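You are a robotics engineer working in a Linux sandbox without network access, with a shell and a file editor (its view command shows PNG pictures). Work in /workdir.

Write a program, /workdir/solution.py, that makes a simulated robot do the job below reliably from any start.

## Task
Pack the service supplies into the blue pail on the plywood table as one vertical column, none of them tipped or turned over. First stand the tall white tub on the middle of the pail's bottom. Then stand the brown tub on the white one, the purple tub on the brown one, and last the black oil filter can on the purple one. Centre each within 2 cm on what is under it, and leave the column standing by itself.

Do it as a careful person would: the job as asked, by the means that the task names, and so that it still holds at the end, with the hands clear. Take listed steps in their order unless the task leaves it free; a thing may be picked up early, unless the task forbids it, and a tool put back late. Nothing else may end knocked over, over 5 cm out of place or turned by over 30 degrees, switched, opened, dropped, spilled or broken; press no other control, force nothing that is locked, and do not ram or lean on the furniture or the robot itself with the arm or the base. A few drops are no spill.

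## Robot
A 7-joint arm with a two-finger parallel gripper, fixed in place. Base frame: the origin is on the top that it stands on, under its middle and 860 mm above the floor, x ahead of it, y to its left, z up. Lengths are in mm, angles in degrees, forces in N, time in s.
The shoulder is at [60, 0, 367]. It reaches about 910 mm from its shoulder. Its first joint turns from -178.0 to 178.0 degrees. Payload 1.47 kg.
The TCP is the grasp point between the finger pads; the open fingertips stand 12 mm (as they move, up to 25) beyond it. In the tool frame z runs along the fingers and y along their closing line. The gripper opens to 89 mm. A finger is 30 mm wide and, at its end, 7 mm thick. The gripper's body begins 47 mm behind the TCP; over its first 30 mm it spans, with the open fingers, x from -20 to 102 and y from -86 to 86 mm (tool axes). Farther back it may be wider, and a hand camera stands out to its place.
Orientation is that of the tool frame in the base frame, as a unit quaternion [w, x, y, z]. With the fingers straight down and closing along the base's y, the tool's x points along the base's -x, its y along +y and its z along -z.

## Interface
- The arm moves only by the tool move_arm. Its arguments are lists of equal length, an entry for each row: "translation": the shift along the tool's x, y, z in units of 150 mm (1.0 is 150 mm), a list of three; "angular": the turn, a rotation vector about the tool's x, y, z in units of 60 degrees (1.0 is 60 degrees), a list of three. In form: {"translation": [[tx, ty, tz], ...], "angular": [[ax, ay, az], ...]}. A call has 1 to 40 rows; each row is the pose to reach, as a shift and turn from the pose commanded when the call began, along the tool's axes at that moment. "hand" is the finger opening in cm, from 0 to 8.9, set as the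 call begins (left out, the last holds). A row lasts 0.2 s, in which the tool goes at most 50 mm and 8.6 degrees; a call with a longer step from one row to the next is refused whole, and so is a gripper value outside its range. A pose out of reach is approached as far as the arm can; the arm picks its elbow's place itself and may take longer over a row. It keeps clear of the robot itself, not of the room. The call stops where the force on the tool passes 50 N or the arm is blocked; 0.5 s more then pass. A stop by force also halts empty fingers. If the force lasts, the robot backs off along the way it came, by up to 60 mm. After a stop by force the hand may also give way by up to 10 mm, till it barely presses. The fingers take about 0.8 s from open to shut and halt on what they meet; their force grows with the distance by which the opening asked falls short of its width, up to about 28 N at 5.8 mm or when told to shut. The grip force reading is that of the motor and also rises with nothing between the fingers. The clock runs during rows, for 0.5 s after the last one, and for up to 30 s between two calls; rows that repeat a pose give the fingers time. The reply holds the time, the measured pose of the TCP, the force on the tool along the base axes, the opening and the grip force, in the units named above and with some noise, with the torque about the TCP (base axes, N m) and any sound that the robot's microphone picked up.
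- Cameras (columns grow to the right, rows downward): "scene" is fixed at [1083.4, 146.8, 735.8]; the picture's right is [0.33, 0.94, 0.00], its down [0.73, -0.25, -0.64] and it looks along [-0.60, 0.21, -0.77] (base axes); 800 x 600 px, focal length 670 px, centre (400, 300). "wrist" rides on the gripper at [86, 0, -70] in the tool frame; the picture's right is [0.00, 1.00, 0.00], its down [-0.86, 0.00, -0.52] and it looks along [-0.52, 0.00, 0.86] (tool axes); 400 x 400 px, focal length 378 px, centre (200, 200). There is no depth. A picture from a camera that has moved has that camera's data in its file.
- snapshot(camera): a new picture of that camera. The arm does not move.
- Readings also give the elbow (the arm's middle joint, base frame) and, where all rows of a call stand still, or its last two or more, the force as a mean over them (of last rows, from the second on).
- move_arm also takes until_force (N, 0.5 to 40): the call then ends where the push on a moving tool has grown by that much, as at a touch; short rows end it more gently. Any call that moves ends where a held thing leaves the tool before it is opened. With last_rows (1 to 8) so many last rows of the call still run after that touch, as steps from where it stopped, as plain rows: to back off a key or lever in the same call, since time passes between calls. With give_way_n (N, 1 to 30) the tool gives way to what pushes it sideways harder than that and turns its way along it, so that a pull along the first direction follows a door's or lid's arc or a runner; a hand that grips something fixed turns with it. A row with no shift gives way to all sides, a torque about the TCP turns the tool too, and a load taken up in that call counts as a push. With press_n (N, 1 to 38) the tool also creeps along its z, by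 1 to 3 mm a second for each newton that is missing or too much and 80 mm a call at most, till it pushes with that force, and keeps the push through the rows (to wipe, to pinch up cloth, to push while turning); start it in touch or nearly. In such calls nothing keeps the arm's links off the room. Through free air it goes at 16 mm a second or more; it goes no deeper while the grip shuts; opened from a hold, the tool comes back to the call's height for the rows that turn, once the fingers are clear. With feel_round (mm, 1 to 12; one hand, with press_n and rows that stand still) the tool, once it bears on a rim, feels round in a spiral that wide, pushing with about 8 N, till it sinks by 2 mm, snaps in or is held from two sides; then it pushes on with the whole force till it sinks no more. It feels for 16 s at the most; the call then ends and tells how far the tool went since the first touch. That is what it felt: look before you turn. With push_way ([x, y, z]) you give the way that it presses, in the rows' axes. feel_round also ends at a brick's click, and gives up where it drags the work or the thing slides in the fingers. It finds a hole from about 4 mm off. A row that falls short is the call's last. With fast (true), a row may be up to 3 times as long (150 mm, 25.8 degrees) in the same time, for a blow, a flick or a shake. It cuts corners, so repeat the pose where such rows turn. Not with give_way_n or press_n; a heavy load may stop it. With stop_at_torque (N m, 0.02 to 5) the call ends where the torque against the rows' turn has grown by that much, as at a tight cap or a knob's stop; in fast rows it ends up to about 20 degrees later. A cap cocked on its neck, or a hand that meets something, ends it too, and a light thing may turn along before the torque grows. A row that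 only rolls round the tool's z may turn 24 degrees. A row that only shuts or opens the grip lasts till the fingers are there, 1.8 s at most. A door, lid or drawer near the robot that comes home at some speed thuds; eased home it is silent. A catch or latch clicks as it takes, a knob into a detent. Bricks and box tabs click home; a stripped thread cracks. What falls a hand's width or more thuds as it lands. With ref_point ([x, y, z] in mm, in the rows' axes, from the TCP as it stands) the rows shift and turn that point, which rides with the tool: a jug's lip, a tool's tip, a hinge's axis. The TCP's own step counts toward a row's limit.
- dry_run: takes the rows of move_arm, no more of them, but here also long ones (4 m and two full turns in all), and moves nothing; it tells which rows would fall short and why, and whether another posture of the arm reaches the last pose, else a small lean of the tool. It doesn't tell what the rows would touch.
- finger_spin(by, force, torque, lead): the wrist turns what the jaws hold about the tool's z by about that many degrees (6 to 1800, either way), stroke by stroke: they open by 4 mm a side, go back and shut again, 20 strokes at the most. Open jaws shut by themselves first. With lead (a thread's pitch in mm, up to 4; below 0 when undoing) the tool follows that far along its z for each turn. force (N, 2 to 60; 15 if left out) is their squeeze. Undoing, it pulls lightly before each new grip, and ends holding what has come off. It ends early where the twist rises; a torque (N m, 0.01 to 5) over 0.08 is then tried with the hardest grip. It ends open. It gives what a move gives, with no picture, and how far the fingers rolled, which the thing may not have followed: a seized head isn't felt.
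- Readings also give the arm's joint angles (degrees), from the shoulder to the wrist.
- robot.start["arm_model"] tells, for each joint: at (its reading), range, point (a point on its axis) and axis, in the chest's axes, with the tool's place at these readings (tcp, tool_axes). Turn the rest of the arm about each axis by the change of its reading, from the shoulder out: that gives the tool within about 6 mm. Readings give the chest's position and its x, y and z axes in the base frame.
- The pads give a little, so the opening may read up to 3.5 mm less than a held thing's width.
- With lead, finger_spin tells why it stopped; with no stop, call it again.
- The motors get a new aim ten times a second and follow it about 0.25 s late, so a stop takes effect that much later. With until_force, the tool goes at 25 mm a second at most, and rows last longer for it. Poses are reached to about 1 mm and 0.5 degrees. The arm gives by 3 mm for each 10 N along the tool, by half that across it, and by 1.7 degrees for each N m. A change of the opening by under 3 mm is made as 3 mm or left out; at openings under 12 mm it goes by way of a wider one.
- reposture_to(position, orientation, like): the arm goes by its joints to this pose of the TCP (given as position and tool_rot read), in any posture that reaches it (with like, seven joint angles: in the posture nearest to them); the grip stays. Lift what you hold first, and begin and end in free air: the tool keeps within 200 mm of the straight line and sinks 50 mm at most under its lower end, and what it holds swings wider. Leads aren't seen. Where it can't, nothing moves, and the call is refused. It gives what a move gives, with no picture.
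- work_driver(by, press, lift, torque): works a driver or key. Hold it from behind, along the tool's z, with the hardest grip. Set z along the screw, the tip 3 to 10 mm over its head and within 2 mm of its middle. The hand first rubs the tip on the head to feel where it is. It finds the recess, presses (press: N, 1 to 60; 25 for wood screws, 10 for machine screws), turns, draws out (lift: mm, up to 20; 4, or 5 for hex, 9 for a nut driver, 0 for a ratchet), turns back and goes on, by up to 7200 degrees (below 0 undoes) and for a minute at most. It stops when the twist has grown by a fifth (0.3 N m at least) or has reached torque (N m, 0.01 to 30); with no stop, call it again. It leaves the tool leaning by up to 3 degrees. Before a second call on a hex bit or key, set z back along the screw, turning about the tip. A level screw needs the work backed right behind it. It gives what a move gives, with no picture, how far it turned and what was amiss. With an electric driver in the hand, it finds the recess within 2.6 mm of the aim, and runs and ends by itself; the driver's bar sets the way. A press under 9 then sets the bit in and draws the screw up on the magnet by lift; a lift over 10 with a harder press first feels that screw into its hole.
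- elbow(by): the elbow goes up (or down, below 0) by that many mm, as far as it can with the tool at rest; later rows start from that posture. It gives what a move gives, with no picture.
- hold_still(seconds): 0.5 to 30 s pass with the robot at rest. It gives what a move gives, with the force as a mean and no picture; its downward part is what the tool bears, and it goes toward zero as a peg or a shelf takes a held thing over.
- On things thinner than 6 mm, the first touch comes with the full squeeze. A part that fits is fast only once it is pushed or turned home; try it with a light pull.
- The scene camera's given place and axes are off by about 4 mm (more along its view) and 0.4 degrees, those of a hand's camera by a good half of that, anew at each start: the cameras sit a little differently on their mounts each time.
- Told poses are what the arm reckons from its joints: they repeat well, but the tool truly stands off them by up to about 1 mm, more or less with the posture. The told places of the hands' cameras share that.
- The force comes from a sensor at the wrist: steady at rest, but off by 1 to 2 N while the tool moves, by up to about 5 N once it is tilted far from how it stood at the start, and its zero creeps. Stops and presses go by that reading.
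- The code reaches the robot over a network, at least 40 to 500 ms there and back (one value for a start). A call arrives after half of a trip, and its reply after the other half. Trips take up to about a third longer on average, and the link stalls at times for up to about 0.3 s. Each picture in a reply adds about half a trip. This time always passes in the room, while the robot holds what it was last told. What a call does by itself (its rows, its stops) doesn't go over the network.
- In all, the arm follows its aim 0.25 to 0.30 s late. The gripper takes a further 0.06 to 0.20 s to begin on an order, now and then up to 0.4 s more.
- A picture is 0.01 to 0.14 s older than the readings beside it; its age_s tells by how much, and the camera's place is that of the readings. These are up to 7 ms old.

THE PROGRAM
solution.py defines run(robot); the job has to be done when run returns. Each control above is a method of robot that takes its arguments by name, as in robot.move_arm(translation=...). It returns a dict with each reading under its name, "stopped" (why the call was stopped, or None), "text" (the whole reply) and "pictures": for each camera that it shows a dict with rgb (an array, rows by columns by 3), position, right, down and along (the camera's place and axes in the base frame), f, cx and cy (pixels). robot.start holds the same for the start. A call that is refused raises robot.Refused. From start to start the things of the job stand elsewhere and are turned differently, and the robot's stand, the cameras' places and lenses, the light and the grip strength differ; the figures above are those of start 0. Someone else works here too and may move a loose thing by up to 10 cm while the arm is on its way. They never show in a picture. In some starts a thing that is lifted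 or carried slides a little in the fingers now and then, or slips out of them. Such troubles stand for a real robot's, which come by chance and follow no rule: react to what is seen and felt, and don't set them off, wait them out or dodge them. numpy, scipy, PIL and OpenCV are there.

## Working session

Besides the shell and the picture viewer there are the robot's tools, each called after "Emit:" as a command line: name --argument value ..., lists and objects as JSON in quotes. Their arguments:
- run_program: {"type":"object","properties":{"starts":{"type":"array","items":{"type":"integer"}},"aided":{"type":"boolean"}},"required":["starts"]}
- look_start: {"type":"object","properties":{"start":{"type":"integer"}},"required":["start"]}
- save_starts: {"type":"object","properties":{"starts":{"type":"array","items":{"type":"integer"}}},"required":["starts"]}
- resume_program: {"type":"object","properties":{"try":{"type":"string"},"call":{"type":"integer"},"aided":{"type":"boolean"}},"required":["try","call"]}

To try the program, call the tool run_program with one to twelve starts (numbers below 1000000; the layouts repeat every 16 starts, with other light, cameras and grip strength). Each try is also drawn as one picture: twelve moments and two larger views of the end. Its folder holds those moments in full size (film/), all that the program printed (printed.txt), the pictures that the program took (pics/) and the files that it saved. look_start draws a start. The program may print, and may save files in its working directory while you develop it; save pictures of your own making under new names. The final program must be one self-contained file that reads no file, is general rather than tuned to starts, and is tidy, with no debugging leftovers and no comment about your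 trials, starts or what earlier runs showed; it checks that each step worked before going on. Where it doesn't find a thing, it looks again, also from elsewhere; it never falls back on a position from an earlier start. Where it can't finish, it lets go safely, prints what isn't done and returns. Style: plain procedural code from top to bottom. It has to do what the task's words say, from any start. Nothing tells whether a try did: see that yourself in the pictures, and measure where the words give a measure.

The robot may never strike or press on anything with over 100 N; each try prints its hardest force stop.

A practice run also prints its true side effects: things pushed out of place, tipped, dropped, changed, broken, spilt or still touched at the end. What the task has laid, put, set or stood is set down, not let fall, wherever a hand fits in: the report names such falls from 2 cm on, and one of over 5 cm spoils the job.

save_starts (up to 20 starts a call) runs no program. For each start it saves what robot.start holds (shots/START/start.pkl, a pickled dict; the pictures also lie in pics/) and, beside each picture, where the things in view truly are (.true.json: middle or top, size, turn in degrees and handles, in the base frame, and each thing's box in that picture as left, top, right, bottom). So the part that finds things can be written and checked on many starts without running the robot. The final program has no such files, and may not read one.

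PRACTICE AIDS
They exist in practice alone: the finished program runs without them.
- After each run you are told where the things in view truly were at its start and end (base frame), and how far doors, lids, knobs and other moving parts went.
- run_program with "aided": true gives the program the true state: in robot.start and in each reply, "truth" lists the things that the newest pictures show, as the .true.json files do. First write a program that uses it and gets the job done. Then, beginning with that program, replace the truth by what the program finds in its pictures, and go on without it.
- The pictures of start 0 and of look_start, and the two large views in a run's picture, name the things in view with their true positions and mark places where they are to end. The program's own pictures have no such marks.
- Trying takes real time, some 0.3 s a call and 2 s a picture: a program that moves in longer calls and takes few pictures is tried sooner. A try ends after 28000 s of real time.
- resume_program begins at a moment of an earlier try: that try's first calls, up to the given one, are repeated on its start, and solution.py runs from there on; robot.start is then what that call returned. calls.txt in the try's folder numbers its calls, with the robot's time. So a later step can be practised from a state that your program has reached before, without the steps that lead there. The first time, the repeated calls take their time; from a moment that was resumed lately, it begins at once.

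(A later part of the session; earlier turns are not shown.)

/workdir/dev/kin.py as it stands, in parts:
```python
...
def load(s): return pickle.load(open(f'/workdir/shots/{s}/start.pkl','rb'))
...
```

```bash
cd /workdir; cat > solution.py <<'E'
import numpy as np, pickle
from scipy.spatial.transform import Rotation
SHOULDER=np.array([60,0,367.]); UP=np.array([0,0,1.])
NAMES={'white':'tire talc tub','brown':'copper paste tub','purple':'metal polish tub','black':'oil filter'}
HEIGHT=dict(white=133,brown=73,purple=63,black=71);RAD=dict(white=37,brown=37,purple=37,black=34)
LOG=[]
def quat(R):
    q=Rotation.from_matrix(R).as_quat(); return [float(q[3]),float(q[0]),float(q[1]),float(q[2])]
def pose(r):
    q=r['tool_rot']; return np.array(r['position'],float),Rotation.from_quat([q[1],q[2],q[3],q[0]]).as_matrix()
def tool(yaw,tilt):
    c,s=np.cos(np.radians(tilt)),np.sin(np.radians(tilt))
    e=np.array([np.cos(np.radians(yaw)),np.sin(np.radians(yaw)),0])
    z=s*e-c*UP;x=c*e+s*UP
    return np.column_stack([x,np.cross(z,x),z])
def stretch(p,R):
    v=SHOULDER-(p-247*R[:,2]);a=v@R[:,2]
    return np.hypot(a,np.linalg.norm(v-a*R[:,2])-76)
def azim(p): return np.degrees(np.arctan2(p[1],p[0]-60))
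def box(x,y,z,st=8):
    g=[np.linspace(a,b,int(np.ceil((b-a)/st))+1) for a,b in (x,y,z)]
    return np.stack(np.meshgrid(*g),-1).reshape(-1,3)
F=np.vstack([box((-16,16),(40,52),(-26,19)),box((-10,10),(52,59),(-26,12)),box((-14,14),(45,64),(-45,-26)),box((-8,8),(60,77),(-55,-36)),box((-7,7),(60,87),(-80,-50))])
F=np.vstack([F,F*[1,-1,1]])
B=np.vstack([box((-21,30),(-52,52),(-80,-47)),box((-32,36),(-52,52),(-150,-80),14),box((-55,-32),(-15,15),(-120,-82)),box((-38,38),(-38,38),(-200,-150),19),box((-125,40),(-50,50),(-280,-200),25)])
H=np.vstack([F,B])
def clear(P,obs):
    out=1e9
    for x,y,r,top in obs:
        a=np.hypot(P[:,0]-x,P[:,1]-y)-r;b=P[:,2]-top
        out=min(out,np.where((a>0)&(b>0),np.hypot(a,b),np.maximum(a,b)).min())
    return out
class S: r=None; T={}
def move(robot,p,R,step=45,tag='',**kw):
    p0,R0=pose(S.r)
    d=R0.T@(p-p0);w=Rotation.from_matrix(R0.T@R).as_rotvec(degrees=True)
    n=int(min(40,max(2,np.ceil(1.57*max(np.linalg.norm(d)/step,np.linalg.norm(w)/8)))))
    f=(1-np.cos(np.pi*np.arange(1,n+1)/n))/2
    S.r=r=robot.move_arm(translation=(f[:,None]*d/150).tolist(),angular=(f[:,None]*w/60).tolist(),**kw)
    p1,R1=pose(r)
    print('%5.1f'%r['time_s'],tag,'err',np.round(p1-p,1),'%.1f'%np.degrees(Rotation.from_matrix(R1.T@R).magnitude()),'st %.0f'%stretch(p,R),r['stopped'],r['contact_force'],r['gripper_width'],r['gripper_force'],r['joint angles'],[k for k in r if 'sound' in k or 'hear' in k])
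    return r
def hand(robot,w,tag=''):
    S.r=r=robot.move_arm(translation=[[0,0,0]]*3,angular=[[0,0,0]]*3,hand=w)
    print('%5.1f'%r['time_s'],tag,r['stopped'],r.get('mean force'),r['gripper_width'],r['gripper_force'],r['moment'])
def snap(robot,cam,tag):
    s=robot.snapshot(camera=cam)
    LOG.append(dict(tag=tag,cam=cam,pic=s['pictures'][cam],truth=s.get('truth'),state={k:v for k,v in S.r.items() if k not in('pictures',)}))
    note(s)
def note(s):
    t=s['truth']; t=t['things'] if isinstance(t,dict) else t
    for x in t:
        if x['name']=='blue pail': k,c='pail',x['top']
        elif x['name'] in NAMES.values(): k,c=[k for k in NAMES if NAMES[k]==x['name']][0],x['centre']
        else: continue
        if k in S.T and np.linalg.norm(S.T[k]-c)>1.5: print('      moved',k,S.T[k],c,x.get('tilt'))
        S.T[k]=np.array(c,float)
def view(target,dist,yaw,tilt=31):
    R=tool(yaw,tilt)
    cam=target-dist*(R@np.array([-.519,0,.855]))
    return cam-R@np.array([86,0,-70.]),R
def run(robot):
    try: job(robot)
    finally: pickle.dump(LOG,open('log.pkl','wb'))
def job(robot):
    S.r=robot.start; S.T={}; LOG.clear(); note(robot.start)
    mid=np.mean([S.T[k] for k in NAMES],0);mid[2]=-60
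    az=azim(mid)
    e=np.array([np.cos(np.radians(az)),np.sin(np.radians(az)),0])
    S.r=robot.reposture_to(position=(np.array([60,0,340])+500*e).tolist(),orientation=quat(tool(az,31)),like=[az,0,0,110,0,40,0])
    print(S.r['joint angles'])
    snap(robot,'scene','start')
    move(robot,*view(mid,520,az,38),tag='overview'); snap(robot,'wrist','overview')
    if 'pail' not in S.T: S.T['pail']=np.array([797.,281,-56])
    q=S.T['pail'].copy();q[2]=65
    move(robot,*view(q,330,azim(q),40),tag='pailview'); snap(robot,'wrist','pail')
    level=-56;left=list(NAMES)
    for n in NAMES:
        left.remove(n)
        for attempt in range(3):
            d=18 if n!='black' else 24
            for it in range(3):
                c=S.T[n].copy();c[2]=-60+HEIGHT[n]
                vp,vR=view(c,270,azim(c),36)
                z=max(pose(S.r)[0][2],vp[2])
                move(robot,np.array([*vp[:2],z]),vR,tag='over '+n)
                move(robot,vp,vR,tag='look '+n); snap(robot,'wrist','look '+n)
                if np.linalg.norm(S.T[n][:2]-c[:2])<5: break
            T=S.T
            obs=[(*T[k][:2],RAD[k],-60+HEIGHT[k]) for k in left]+[(*T['pail'][:2],93,65)]
            p=np.array([*T[n][:2],-60+HEIGHT[n]-d]);q=np.array([*T['pail'][:2],level+HEIGHT[n]-d])
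            best=(-99,)
            for tilt in range(20,56,5):
                Rq=tool(azim(q),tilt);sq=max(stretch(q,Rq),stretch(q+40*UP,Rq))
                if sq>642: continue
                for dy in range(-70,71,5):
                    R=tool(azim(p)+dy,tilt)
                    if stretch(p,R)>642: continue
                    cl=clear(p+H@R.T,obs)
                    sc=min(cl,20)-.02*abs(dy)-.03*abs(tilt-30)-.1*max(0,max(sq,stretch(p,R))-625)
                    if sc>best[0]: best=(sc,cl,tilt,dy,R,Rq)
            print('plan',n,best[:4]);R,Rq=best[4:]
            move(robot,np.array([*p[:2],130]),R,tag='hover');snap(robot,'wrist','hover '+n)
            move(robot,p+55*UP,R,tag='pre');snap(robot,'wrist','pre '+n)
            p[:2]=S.T[n][:2]
            move(robot,p+55*UP,R,tag='pre2')
            move(robot,p,R,tag='down',until_force=6);snap(robot,'wrist','down '+n)
            hand(robot,0,'close');snap(robot,'wrist','grip '+n)
            z=max(level,75)+25+HEIGHT[n]-d
            move(robot,np.array([*p[:2],z]),R,tag='lift');snap(robot,'wrist','lift '+n);snap(robot,'scene','lift '+n)
            print(S.r['text'] if S.r['stopped'] else '',end='')
            hand(robot,0,'held')
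            if S.r['gripper_width']>55: break
            hand(robot,8.9,'open')
        q[:2]=S.T['pail'][:2]
        move(robot,np.array([*q[:2],z]),Rq,tag='carry');snap(robot,'wrist','carry '+n)
        print(S.r['text'] if S.r['stopped'] else '',end='')
        move(robot,q+15*UP,Rq,tag='lower');snap(robot,'wrist','lower '+n)
        move(robot,q-8*UP,Rq,tag='touch',until_force=3,step=3)
        hand(robot,0,'rest');snap(robot,'wrist','touch '+n)
        hand(robot,8.9,'open')
        move(robot,q+55*UP,Rq,tag='up');snap(robot,'wrist','up '+n)
        level+=HEIGHT[n]
        c=np.array([*q[:2],level])
        move(robot,*view(c,230,azim(c),45),tag='check');snap(robot,'wrist','check '+n);snap(robot,'scene','check '+n)
E
```

```text
(no output)
```

Emit:
run_program --starts '[0]' --aided true

```text
start 0: the program ran to its end; ended at 124 s after 122 calls; force stops 0; side effects: none; picture: runs/003_start0/film.png
truly, at the start (base frame, mm): tire talc tub middle [653.0, 362.0, 7.0], turned -141.0 degrees; blue pail top [797.0, 281.0, -56.0], turned -135.0 degrees; copper paste tub middle [636.0, 490.0, -23.0], turned -52.0 degrees; metal polish tub middle [520.0, 588.0, -28.0], turned -41.0 degrees; oil filter middle [509.0, 380.0, -24.0], turned 139.0 degrees; pail bail middle [770.0, 224.0, 15.0], turned to -0.0 degrees (shut 0.0, open 236.0); oily shop rag middle [760.0, 151.0, -46.0], its own corners [[737.0, 223.0, -28.0], [681.0, 180.0, -56.0], [733.0, 90.0, -55.0], [834.0, 125.0, -58.0]], 39% lying open; small pail middle [797.0, 281.0, 3.0], turned -135.0 degrees
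truly, at the end (base frame, mm): tire talc tub middle [797.0, 281.0, 10.0], turned -137.0 degrees; copper paste tub middle [797.0, 281.0, 113.0], turned -72.0 degrees; metal polish tub middle [797.0, 282.0, 181.0], turned -72.0 degrees; oil filter middle [798.0, 281.0, 248.0], turned 121.0 degrees; pail bail middle [770.0, 224.0, 15.0], turned to -0.0 degrees (shut 0.0, open 236.0); small pail middle [797.0, 281.0, 3.0], turned -135.0 degrees; water bottle middle [945.0, 292.0, 40.0], turned -115.0 degrees
truly, parts that move: pail bail turns from 0 (shut) to 236 (open) degrees: -0 at the start, -0 to -0 on the way, -0 at the end; degreaser spray bottle trigger turns from 0 (shut) to 24 (open) degrees: -0 at the start, -0 to -0 on the way, -0 at the end
797.0, 282.0, 182.0] 0
 91.0 open None [-0.49, 0.11, 0.03] 88.5 0.1 [0.0, -0.08, 0.02]
 92.0 up err [ 0.1 -0.6  0. ] 0.2 st 602 None [-0.5, 0.0, 0.2] 88.5 0.2 [28.8, 51.1, -12.6, 66.5, 15.1, 33.5, -7.7] []
 93.5 check err [0.  0.4 0.1] 0.3 st 501 None [-0.4, 0.3, 0.2] 88.5 0.0 [30.1, 27.6, -8.7, 101.5, 18.4, 6.4, -14.7] []
 96.4 over black err [0.5 0.3 1.3] 0.4 st 350 None [-0.6, 0.2, 0.1] 88.5 0.1 [46.8, -4.3, -6.7, 137.7, -2.1, 10.8, 1.9] []
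 98.2 look black err [0.2 0.1 0.1] 0.3 st 333 None [-0.6, -0.1, 0.3] 88.5 0.1 [32.9, 19.6, 10.4, 141.4, 13.6, -17.4, -13.2] []
plan black (20.0, np.float64(153.97975857327864), 30, 0)
 99.5 hover err [-0.1  1.1  0.1] 0.3 st 404 None [-0.5, 0.1, -0.2] 88.5 0.0 [41.1, 31.0, 2.1, 125.9, 16.4, -7.4, -14.5] []
101.1 pre err [ 0.9 -0.9  0.4] 0.3 st 426 None [-0.5, 0.0, 0.1] 88.5 0.1 [37.2, 45.8, 5.8, 120.8, 14.1, -16.8, -14.6] []
102.2 pre2 err [-1.   0.2 -0.9] 0.3 st 426 None [-0.8, 0.1, 0.0] 88.5 0.0 [38.2, 46.1, 5.3, 120.9, 14.5, -17.5, -14.6] []
105.0 down err [0.  0.1 0.4] 0.2 st 448 None [-0.5, 0.5, 0.2] 88.5 0.1 [36.6, 55.6, 6.5, 115.5, 12.6, -21.4, -14.3] []
106.7 close None [-0.5, 0.29, 0.25] 65.5 28.0 [-0.09, -0.1, -0.03]
109.6 lift err [-0.5 -0.7  0.3] 0.2 st 410 None [-0.6, 0.3, -2.0] 65.5 27.2 [53.0, 9.8, -12.6, 125.1, 6.5, 15.5, -4.8] []
      moved black [509. 380. -24.] [509.0, 380.0, 273.0] 0
111.1 held None [-0.62, 0.19, -2.03] 65.5 27.2 [-0.03, -0.1, -0.01]
114.1 carry err [1.3 1.5 1. ] 0.2 st 607 None [-0.5, 0.2, -2.0] 65.5 27.7 [30.2, 49.7, -15.3, 63.4, 16.8, 38.6, -8.3] []
      moved black [509. 380. 273.] [798.0, 283.0, 274.0] 0
115.2 lower err [-0.7  0.2  0.2] 0.4 st 605 None [-0.3, 0.1, -1.8] 65.5 28.0 [30.0, 49.5, -14.7, 65.6, 17.4, 36.3, -9.0] []
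      moved black [798. 283. 274.] [797.0, 281.0, 263.0] 0
118.0 touch err [0.  0.3 8.8] 0.3 st 603 stopped in row 10: the force on the tool changed by as much as was asked; the commanded pose now lies on the row's line, as far along as the tool got [-0.7, 0.2, -0.8] 65.5 27.2 [30.0, 50.8, -14.6, 65.5, 17.2, 35.4, -8.9] []
119.2 rest None [-0.68, 0.02, -1.36] 65.5 27.4 [-0.02, -0.09, 0.02]
      moved black [797. 281. 263.] [798.0, 281.0, 249.0] 0
120.9 open None [-0.61, 0.02, -0.09] 88.9 0.2 [-0.02, -0.09, 0.01]
121.9 up err [-0.1 -0.7 -0.1] 0.4 st 612 None [-0.3, 0.1, -0.5] 88.9 0.0 [30.0, 47.9, -15.6, 61.7, 15.6, 41.9, -7.0] []
123.4 check err [-0.2 -0.5 -0.2] 0.3 st 517 None [-0.5, -0.1, 0.4] 88.9 0.1 [34.9, 22.7, -15.3, 97.4, 16.4, 15.8, -11.7] []
```

```bash
cd /workdir; cut -c1-230 runs/003_start0/printed.txt | head -80; cat > dev/sheet.py <<'E'
import pickle,sys,numpy as np,cv2
log=pickle.load(open(sys.argv[1]+'/log.pkl','rb'))
pat=sys.argv[2] if len(sys.argv)>2 else ''
T=[]
for e in log:
    if e['cam']!='wrist' or pat not in e['tag']: continue
    im=cv2.resize(e['pic']['rgb'],(260,260),interpolation=cv2.INTER_AREA);cv2.putText(im,e['tag'],(4,14),0,.5,(0,255,0),1);T.append(im)
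n=7
while len(T)%n: T.append(T[0]*0)
cv2.imwrite('/tmp/g.png',np.vstack([np.hstack(T[i:i+n]) for i in range(0,len(T),n)])[...,::-1])
E
python3 dev/sheet.py runs/003_start0
```

```text
[42.3, -11.9, -1.1, 140.2, -0.4, 20.7, 0.5]
  5.1 overview err [ 0.6  0.4 -0.3] 0.3 st 414 None [-1.1, -0.2, 0.2] 88.9 0.1 [41.7, 5.5, -0.5, 123.9, 0.5, 12.8, -0.7] []
  7.8 pailview err [-0.1  0.6  0.9] 0.5 st 504 None [-0.8, 0.1, 0.3] 88.9 0.1 [24.7, 30.5, -3.5, 101.4, 8.3, 8.0, -6.6] []
  9.7 over white err [ 0.7 -0.1 -0.5] 0.3 st 443 None [-0.7, 0.3, 1.0] 88.9 0.0 [35.4, 18.6, -3.9, 116.9, 3.8, 8.7, -2.6] []
 10.7 look white err [-0.6  0.2  0.5] 0.4 st 438 None [-0.9, 0.0, 0.5] 88.9 0.1 [34.2, 23.8, -2.2, 118.3, 4.7, 2.1, -3.3] []
plan white (19.7, np.float64(20.366699638534186), 30, -15)
 12.6 hover err [ 0.8 -0.1  0.1] 0.4 st 513 None [-0.4, -0.2, 1.0] 88.9 0.1 [47.8, 46.5, -16.8, 98.8, 7.8, 7.4, 15.1] []
 13.7 pre err [-0.1  0.9  0.3] 0.4 st 516 None [-0.6, -0.3, 0.5] 88.9 0.0 [47.1, 49.0, -16.0, 97.6, 8.0, 6.7, 15.1] []
 14.8 pre2 err [-0.6 -0.6 -0.3] 0.4 st 516 None [-0.4, -0.1, 0.3] 88.9 0.1 [48.1, 49.2, -17.0, 98.0, 8.1, 6.2, 16.0] []
 17.6 down err [0.5 0.3 0.4] 0.4 st 527 None [-0.6, 0.0, 0.4] 88.9 0.0 [45.6, 56.6, -14.3, 94.2, 8.3, 2.3, 15.7] []
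 19.3 close None [-0.63, -0.19, 0.56] 72.9 27.7 [0.01, -0.05, 0.03]
 21.2 lift err [-0.6  0.  -0.8] 0.2 st 510 None [-0.5, -0.1, -3.5] 72.9 27.0 [51.9, 37.0, -21.7, 99.6, 8.0, 17.2, 14.3] []
      moved white [653. 362.   7.] [653.0, 362.0, 166.0] 0
      moved white [653. 362. 166.] [652.0, 361.0, 165.0] 0
 22.6 held None [-0.51, 0.01, -3.55] 72.9 27.5 [-0.02, -0.03, 0.02]
 25.2 carry err [0.7 1.3 1.1] 0.1 st 600 None [-0.7, 0.0, -3.3] 72.9 27.6 [26.5, 53.7, -8.5, 67.3, 11.7, 29.6, -6.4] []
      moved white [652. 361. 165.] [798.0, 282.0, 167.0] 0
 26.9 lower err [ 0.3 -0.6  0.2] 0.3 st 611 None [-0.6, -0.1, -3.3] 72.9 27.9 [24.7, 69.6, -5.6, 62.4, 12.1, 18.3, -7.4] []
      moved white [798. 282. 167.] [798.0, 281.0, 26.0] 0
 29.5 touch err [-0.3 -0.2  8.3] 0.4 st 616 stopped in row 10: the force on the tool changed by as much as was asked; the commanded pose now lies on the row's line, as far along as the tool got [-0.4, -0.2, -2.1] 72.9 27.2 [24.9, 
 31.6 rest None [-0.47, -0.23, -2.0] 72.9 27.8 [-0.06, 0.04, 0.03]
      moved white [798. 281.  26.] [797.0, 281.0, 11.0] 0
 33.4 open None [-0.54, -0.06, 0.32] 88.9 0.0 [-0.04, -0.03, 0.01]
 34.4 up err [-0.2 -0.3  0.1] 0.2 st 604 None [-0.8, 0.2, 0.2] 88.9 0.0 [25.0, 64.1, -6.1, 65.5, 11.6, 20.9, -6.9] []
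 36.0 check err [0.  0.2 0.2] 0.4 st 498 None [-0.8, 0.0, 0.4] 88.9 0.0 [21.8, 42.4, 1.5, 102.6, 13.7, -10.4, -12.8] []
 38.8 over brown err [-0.9 -0.6  0.3] 0.5 st 499 None [-0.8, 0.0, 0.3] 88.9 0.0 [43.6, 38.4, -2.3, 102.4, 11.3, 3.5, -9.6] []
 39.8 look brown err [-0.3  0.4  0.2] 0.2 st 500 None [-0.6, 0.1, 0.4] 88.9 0.1 [43.7, 40.5, -2.3, 102.2, 11.5, 1.1, -9.3] []
plan brown (20.0, np.float64(40.61919938054677), 30, 0)
 41.2 hover err [ 0.4 -0.5 -0.1] 0.2 st 570 None [-1.2, -0.1, 0.1] 88.9 0.1 [44.4, 55.0, -4.7, 80.1, 10.1, 15.1, -6.6] []
 42.5 pre err [ 0.   0.1 -0.1] 0.2 st 584 None [-0.7, 0.3, 0.4] 88.9 0.0 [43.5, 65.8, -3.4, 74.5, 9.9, 9.8, -6.6] []
 43.6 pre2 err [-0.2  0.1  0. ] 0.4 st 584 None [-0.6, -0.1, 0.3] 88.9 0.1 [43.1, 65.7, -2.9, 74.6, 9.7, 9.7, -7.3] []
 46.4 down err [ 0.1 -0.3  0.1] 0.5 st 600 None [-0.9, 0.2, 0.5] 88.9 0.0 [42.5, 74.6, -2.2, 67.5, 9.6, 8.2, -6.7] []
 48.1 close None [-0.69, 0.13, 0.51] 73.7 27.7 [-0.06, -0.08, -0.01]
 50.0 lift err [-0.1  0.5 -0.9] 0.2 st 568 None [-0.4, 0.1, -2.2] 73.7 27.7 [45.5, 52.1, -6.2, 80.3, 11.3, 18.2, -6.9] []
      moved brown [636. 490. -23.] [636.0, 491.0, 138.0] 0
 51.5 held None [-0.62, 0.14, -1.81] 73.7 27.8 [-0.03, -0.1, -0.02]
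 54.0 carry err [1. 1. 1.] 0.5 st 600 None [-0.9, -0.2, -1.5] 73.7 27.3 [26.5, 59.5, -8.3, 66.7, 13.7, 24.6, -8.2] []
      moved brown [636. 491. 138.] [798.0, 282.0, 139.0] 1
 55.1 lower err [0.2 0.1 0. ] 0.2 st 601 None [-0.7, -0.3, -1.3] 73.7 26.9 [26.6, 60.4, -8.5, 67.0, 13.7, 23.4, -7.6] []
      moved brown [798. 282. 139.] [797.0, 281.0, 129.0] 1
 57.9 touch err [-0.3  0.2  8.5] 0.1 st 603 stopped in row 10: the force on the tool changed by as much as was asked; the commanded pose now lies on the row's line, as far along as the tool got [-0.5, 0.0, -0.8] 73.7 27.9 [26.3, 6
 59.1 rest None [-0.51, 0.05, -1.28] 73.7 27.5 [-0.04, -0.05, 0.01]
      moved brown [797. 281. 129.] [797.0, 281.0, 114.0] 0
 60.8 open None [-0.43, 0.11, 0.09] 88.5 0.1 [-0.03, -0.02, 0.01]
 62.0 up err [-0.3 -0.1  0.3] 0.1 st 599 None [-0.5, -0.1, 0.6] 88.5 0.1 [26.8, 56.0, -8.8, 68.0, 12.9, 26.6, -7.1] []
 63.5 check err [ 0.  -0.6  0. ] 0.3 st 495 None [-0.6, -0.7, 0.3] 88.5 0.1 [25.1, 33.5, -2.6, 103.2, 16.1, -1.6, -13.8] []
 67.1 over purple err [0.1 0.8 0.4] 0.3 st 492 None [-1.2, -0.2, 0.2] 88.5 0.1 [56.1, 29.1, -4.0, 104.5, 7.2, 10.4, -5.3] []
 68.6 look purple err [ 0.9  0.4 -0.4] 0.3 st 491 None [-0.6, 0.4, 0.2] 88.5 0.1 [54.0, 40.5, -1.2, 104.6, 7.8, -1.4, -6.4] []
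plan purple (20.0, np.float64(92.11807290619842), 30, 0)
 70.0 hover err [ 0.  -0.5  0.4] 0.2 st 561 None [-0.9, -0.1, 0.0] 88.5 0.0 [54.4, 52.9, -2.8, 83.6, 6.8, 13.6, -4.9] []
 71.5 pre err [ 0.2  0.4 -0.1] 0.1 st 577 None [-0.2, 0.4, 0.2] 88.5 0.1 [53.7, 65.5, -1.6, 77.0, 6.6, 7.5, -4.9] []
 72.6 pre2 err [ 0.1 -0.1  0.2] 0.1 st 577 None [-0.3, 0.2, 0.0] 88.5 0.0 [53.6, 65.4, -1.6, 77.3, 6.6, 7.4, -5.0] []
 75.4 down err [0.  0.1 0.3] 0.3 st 594 None [-0.5, 0.0, 0.1] 88.5 0.0 [53.9, 74.3, -2.0, 70.4, 6.4, 5.2, -4.1] []
 77.1 close None [-0.57, 0.0, 0.28] 73.7 27.3 [-0.03, -0.08, 0.0]
 79.6 lift err [-0.9 -0.8 -0.5] 0.4 st 558 None [-0.3, 0.3, -1.8] 73.7 27.5 [57.0, 43.3, -6.1, 84.8, 7.8, 22.2, -4.5] []
      moved purple [520. 589. -28.] [520.0, 588.0, 206.0] 0
 81.0 held None [-0.51, 0.23, -1.8] 73.7 27.4 [-0.04, -0.09, -0.02]
 84.6 carry err [ 1.6  0.9 -2.3] 0.5 st 600 None [-0.6, 0.1, -1.3] 73.7 27.6 [27.0, 53.9, -9.6, 66.6, 13.6, 30.4, -7.7] []
      moved purple [520. 588. 206.] [799.0, 282.0, 204.0] 1
 85.7 lower err [-0.5 -0.1 -0.1] 0.3 st 600 None [-0.4, 0.1, -1.2] 73.7 27.5 [27.3, 54.0, -9.8, 67.7, 13.7, 29.2, -7.2] []
      moved purple [799. 282. 204.] [797.0, 281.0, 196.0] 1
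 88.3 touch err [0.7 0.3 8.5] 0.3 st 599 stopped in row 10: the force on the tool changed by as much as was asked; the commanded pose now lies on the row's line, as far along as the tool got [-0.2, 0.1, 0.6] 73.7 27.4 [28.6, 55.7,
 89.5 rest None [-0.24, 0.1, -0.36] 73.7 27.3 [-0.07, -0.03, 0.0]
      moved purple [797. 281. 196.] [797.0, 282.0, 182.0] 0
 91.0 open None [-0.49, 0.11, 0.03] 88.5 0.1 [0.0, -0.08, 0.02]
 92.0 up err [ 0.1 -0.6  0. ] 0.2 st 602 None [-0.5, 0.0, 0.2] 88.5 0.2 [28.8, 51.1, -12.6, 66.5, 15.1, 33.5, -7.7] []
 93.5 check err [0.  0.4 0.1] 0.3 st 501 None [-0.4, 0.3, 0.2] 88.5 0.0 [30.1, 27.6, -8.7, 101.5, 18.4, 6.4, -14.7] []
 96.4 over black err [0.5 0.3 1.3] 0.4 st 350 None [-0.6, 0.2, 0.1] 88.5 0.1 [46.8, -4.3, -6.7, 137.7, -2.1, 10.8, 1.9] []
 98.2 look black err [0.2 0.1 0.1] 0.3 st 333 None [-0.6, -0.1, 0.3] 88.5 0.1 [32.9, 19.6, 10.4, 141.4, 13.6, -17.4, -13.2] []
plan black (20.0, np.float64(153.97975857327864), 30, 0)
 99.5 hover err [-0.1  1.1  0.1] 0.3 st 404 None [-0.5, 0.1, -0.2] 88.5 0.0 [41.1, 31.0, 2.1, 125.9, 16.4, -7.4, -14.5] []
101.1 pre err [ 0.9 -0.9  0.4] 0.3 st 426 None [-0.5, 0.0, 0.1] 88.5 0.1 [37.2, 45.8, 5.8, 120.8, 14.1, -16.8, -14.6] []
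102.2 pre2 err [-1.   0.2 -0.9] 0.3 st 426 None [-0.8, 0.1, 0.0] 88.5 0.0 [38.2, 46.1, 5.3, 120.9, 14.5, -17.5, -14.6] []
105.0 down err [0.  0.1 0.4] 0.2 st 448 None [-0.5, 0.5, 0.2] 88.5 0.1 [36.6, 55.6, 6.5, 115.5, 12.6, -21.4, -14.3] []
106.7 close None [-0.5, 0.29, 0.25] 65.5 28.0 [-0.09, -0.1, -0.03]
109.6 lift err [-0.5 -0.7  0.3] 0.2 st 410 None [-0.6, 0.3, -2.0] 65.5 27.2 [53.0, 9.8, -12.6, 125.1, 6.5, 15.5, -4.8] []
      moved black [509. 380. -24.] [509.0, 380.0, 273.0] 0
111.1 held None [-0.62, 0.19, -2.03] 65.5 27.2 [-0.03, -0.1, -0.01]
114.1 carry err [1.3 1.5 1. ] 0.2 st 607 None [-0.5, 0.2, -2.0] 65.5 27.7 [30.2, 49.7, -15.3, 63.4, 16.8, 38.6, -8.3] []
      moved black [509. 380. 273.] [798.0, 283.0, 274.0] 0
```

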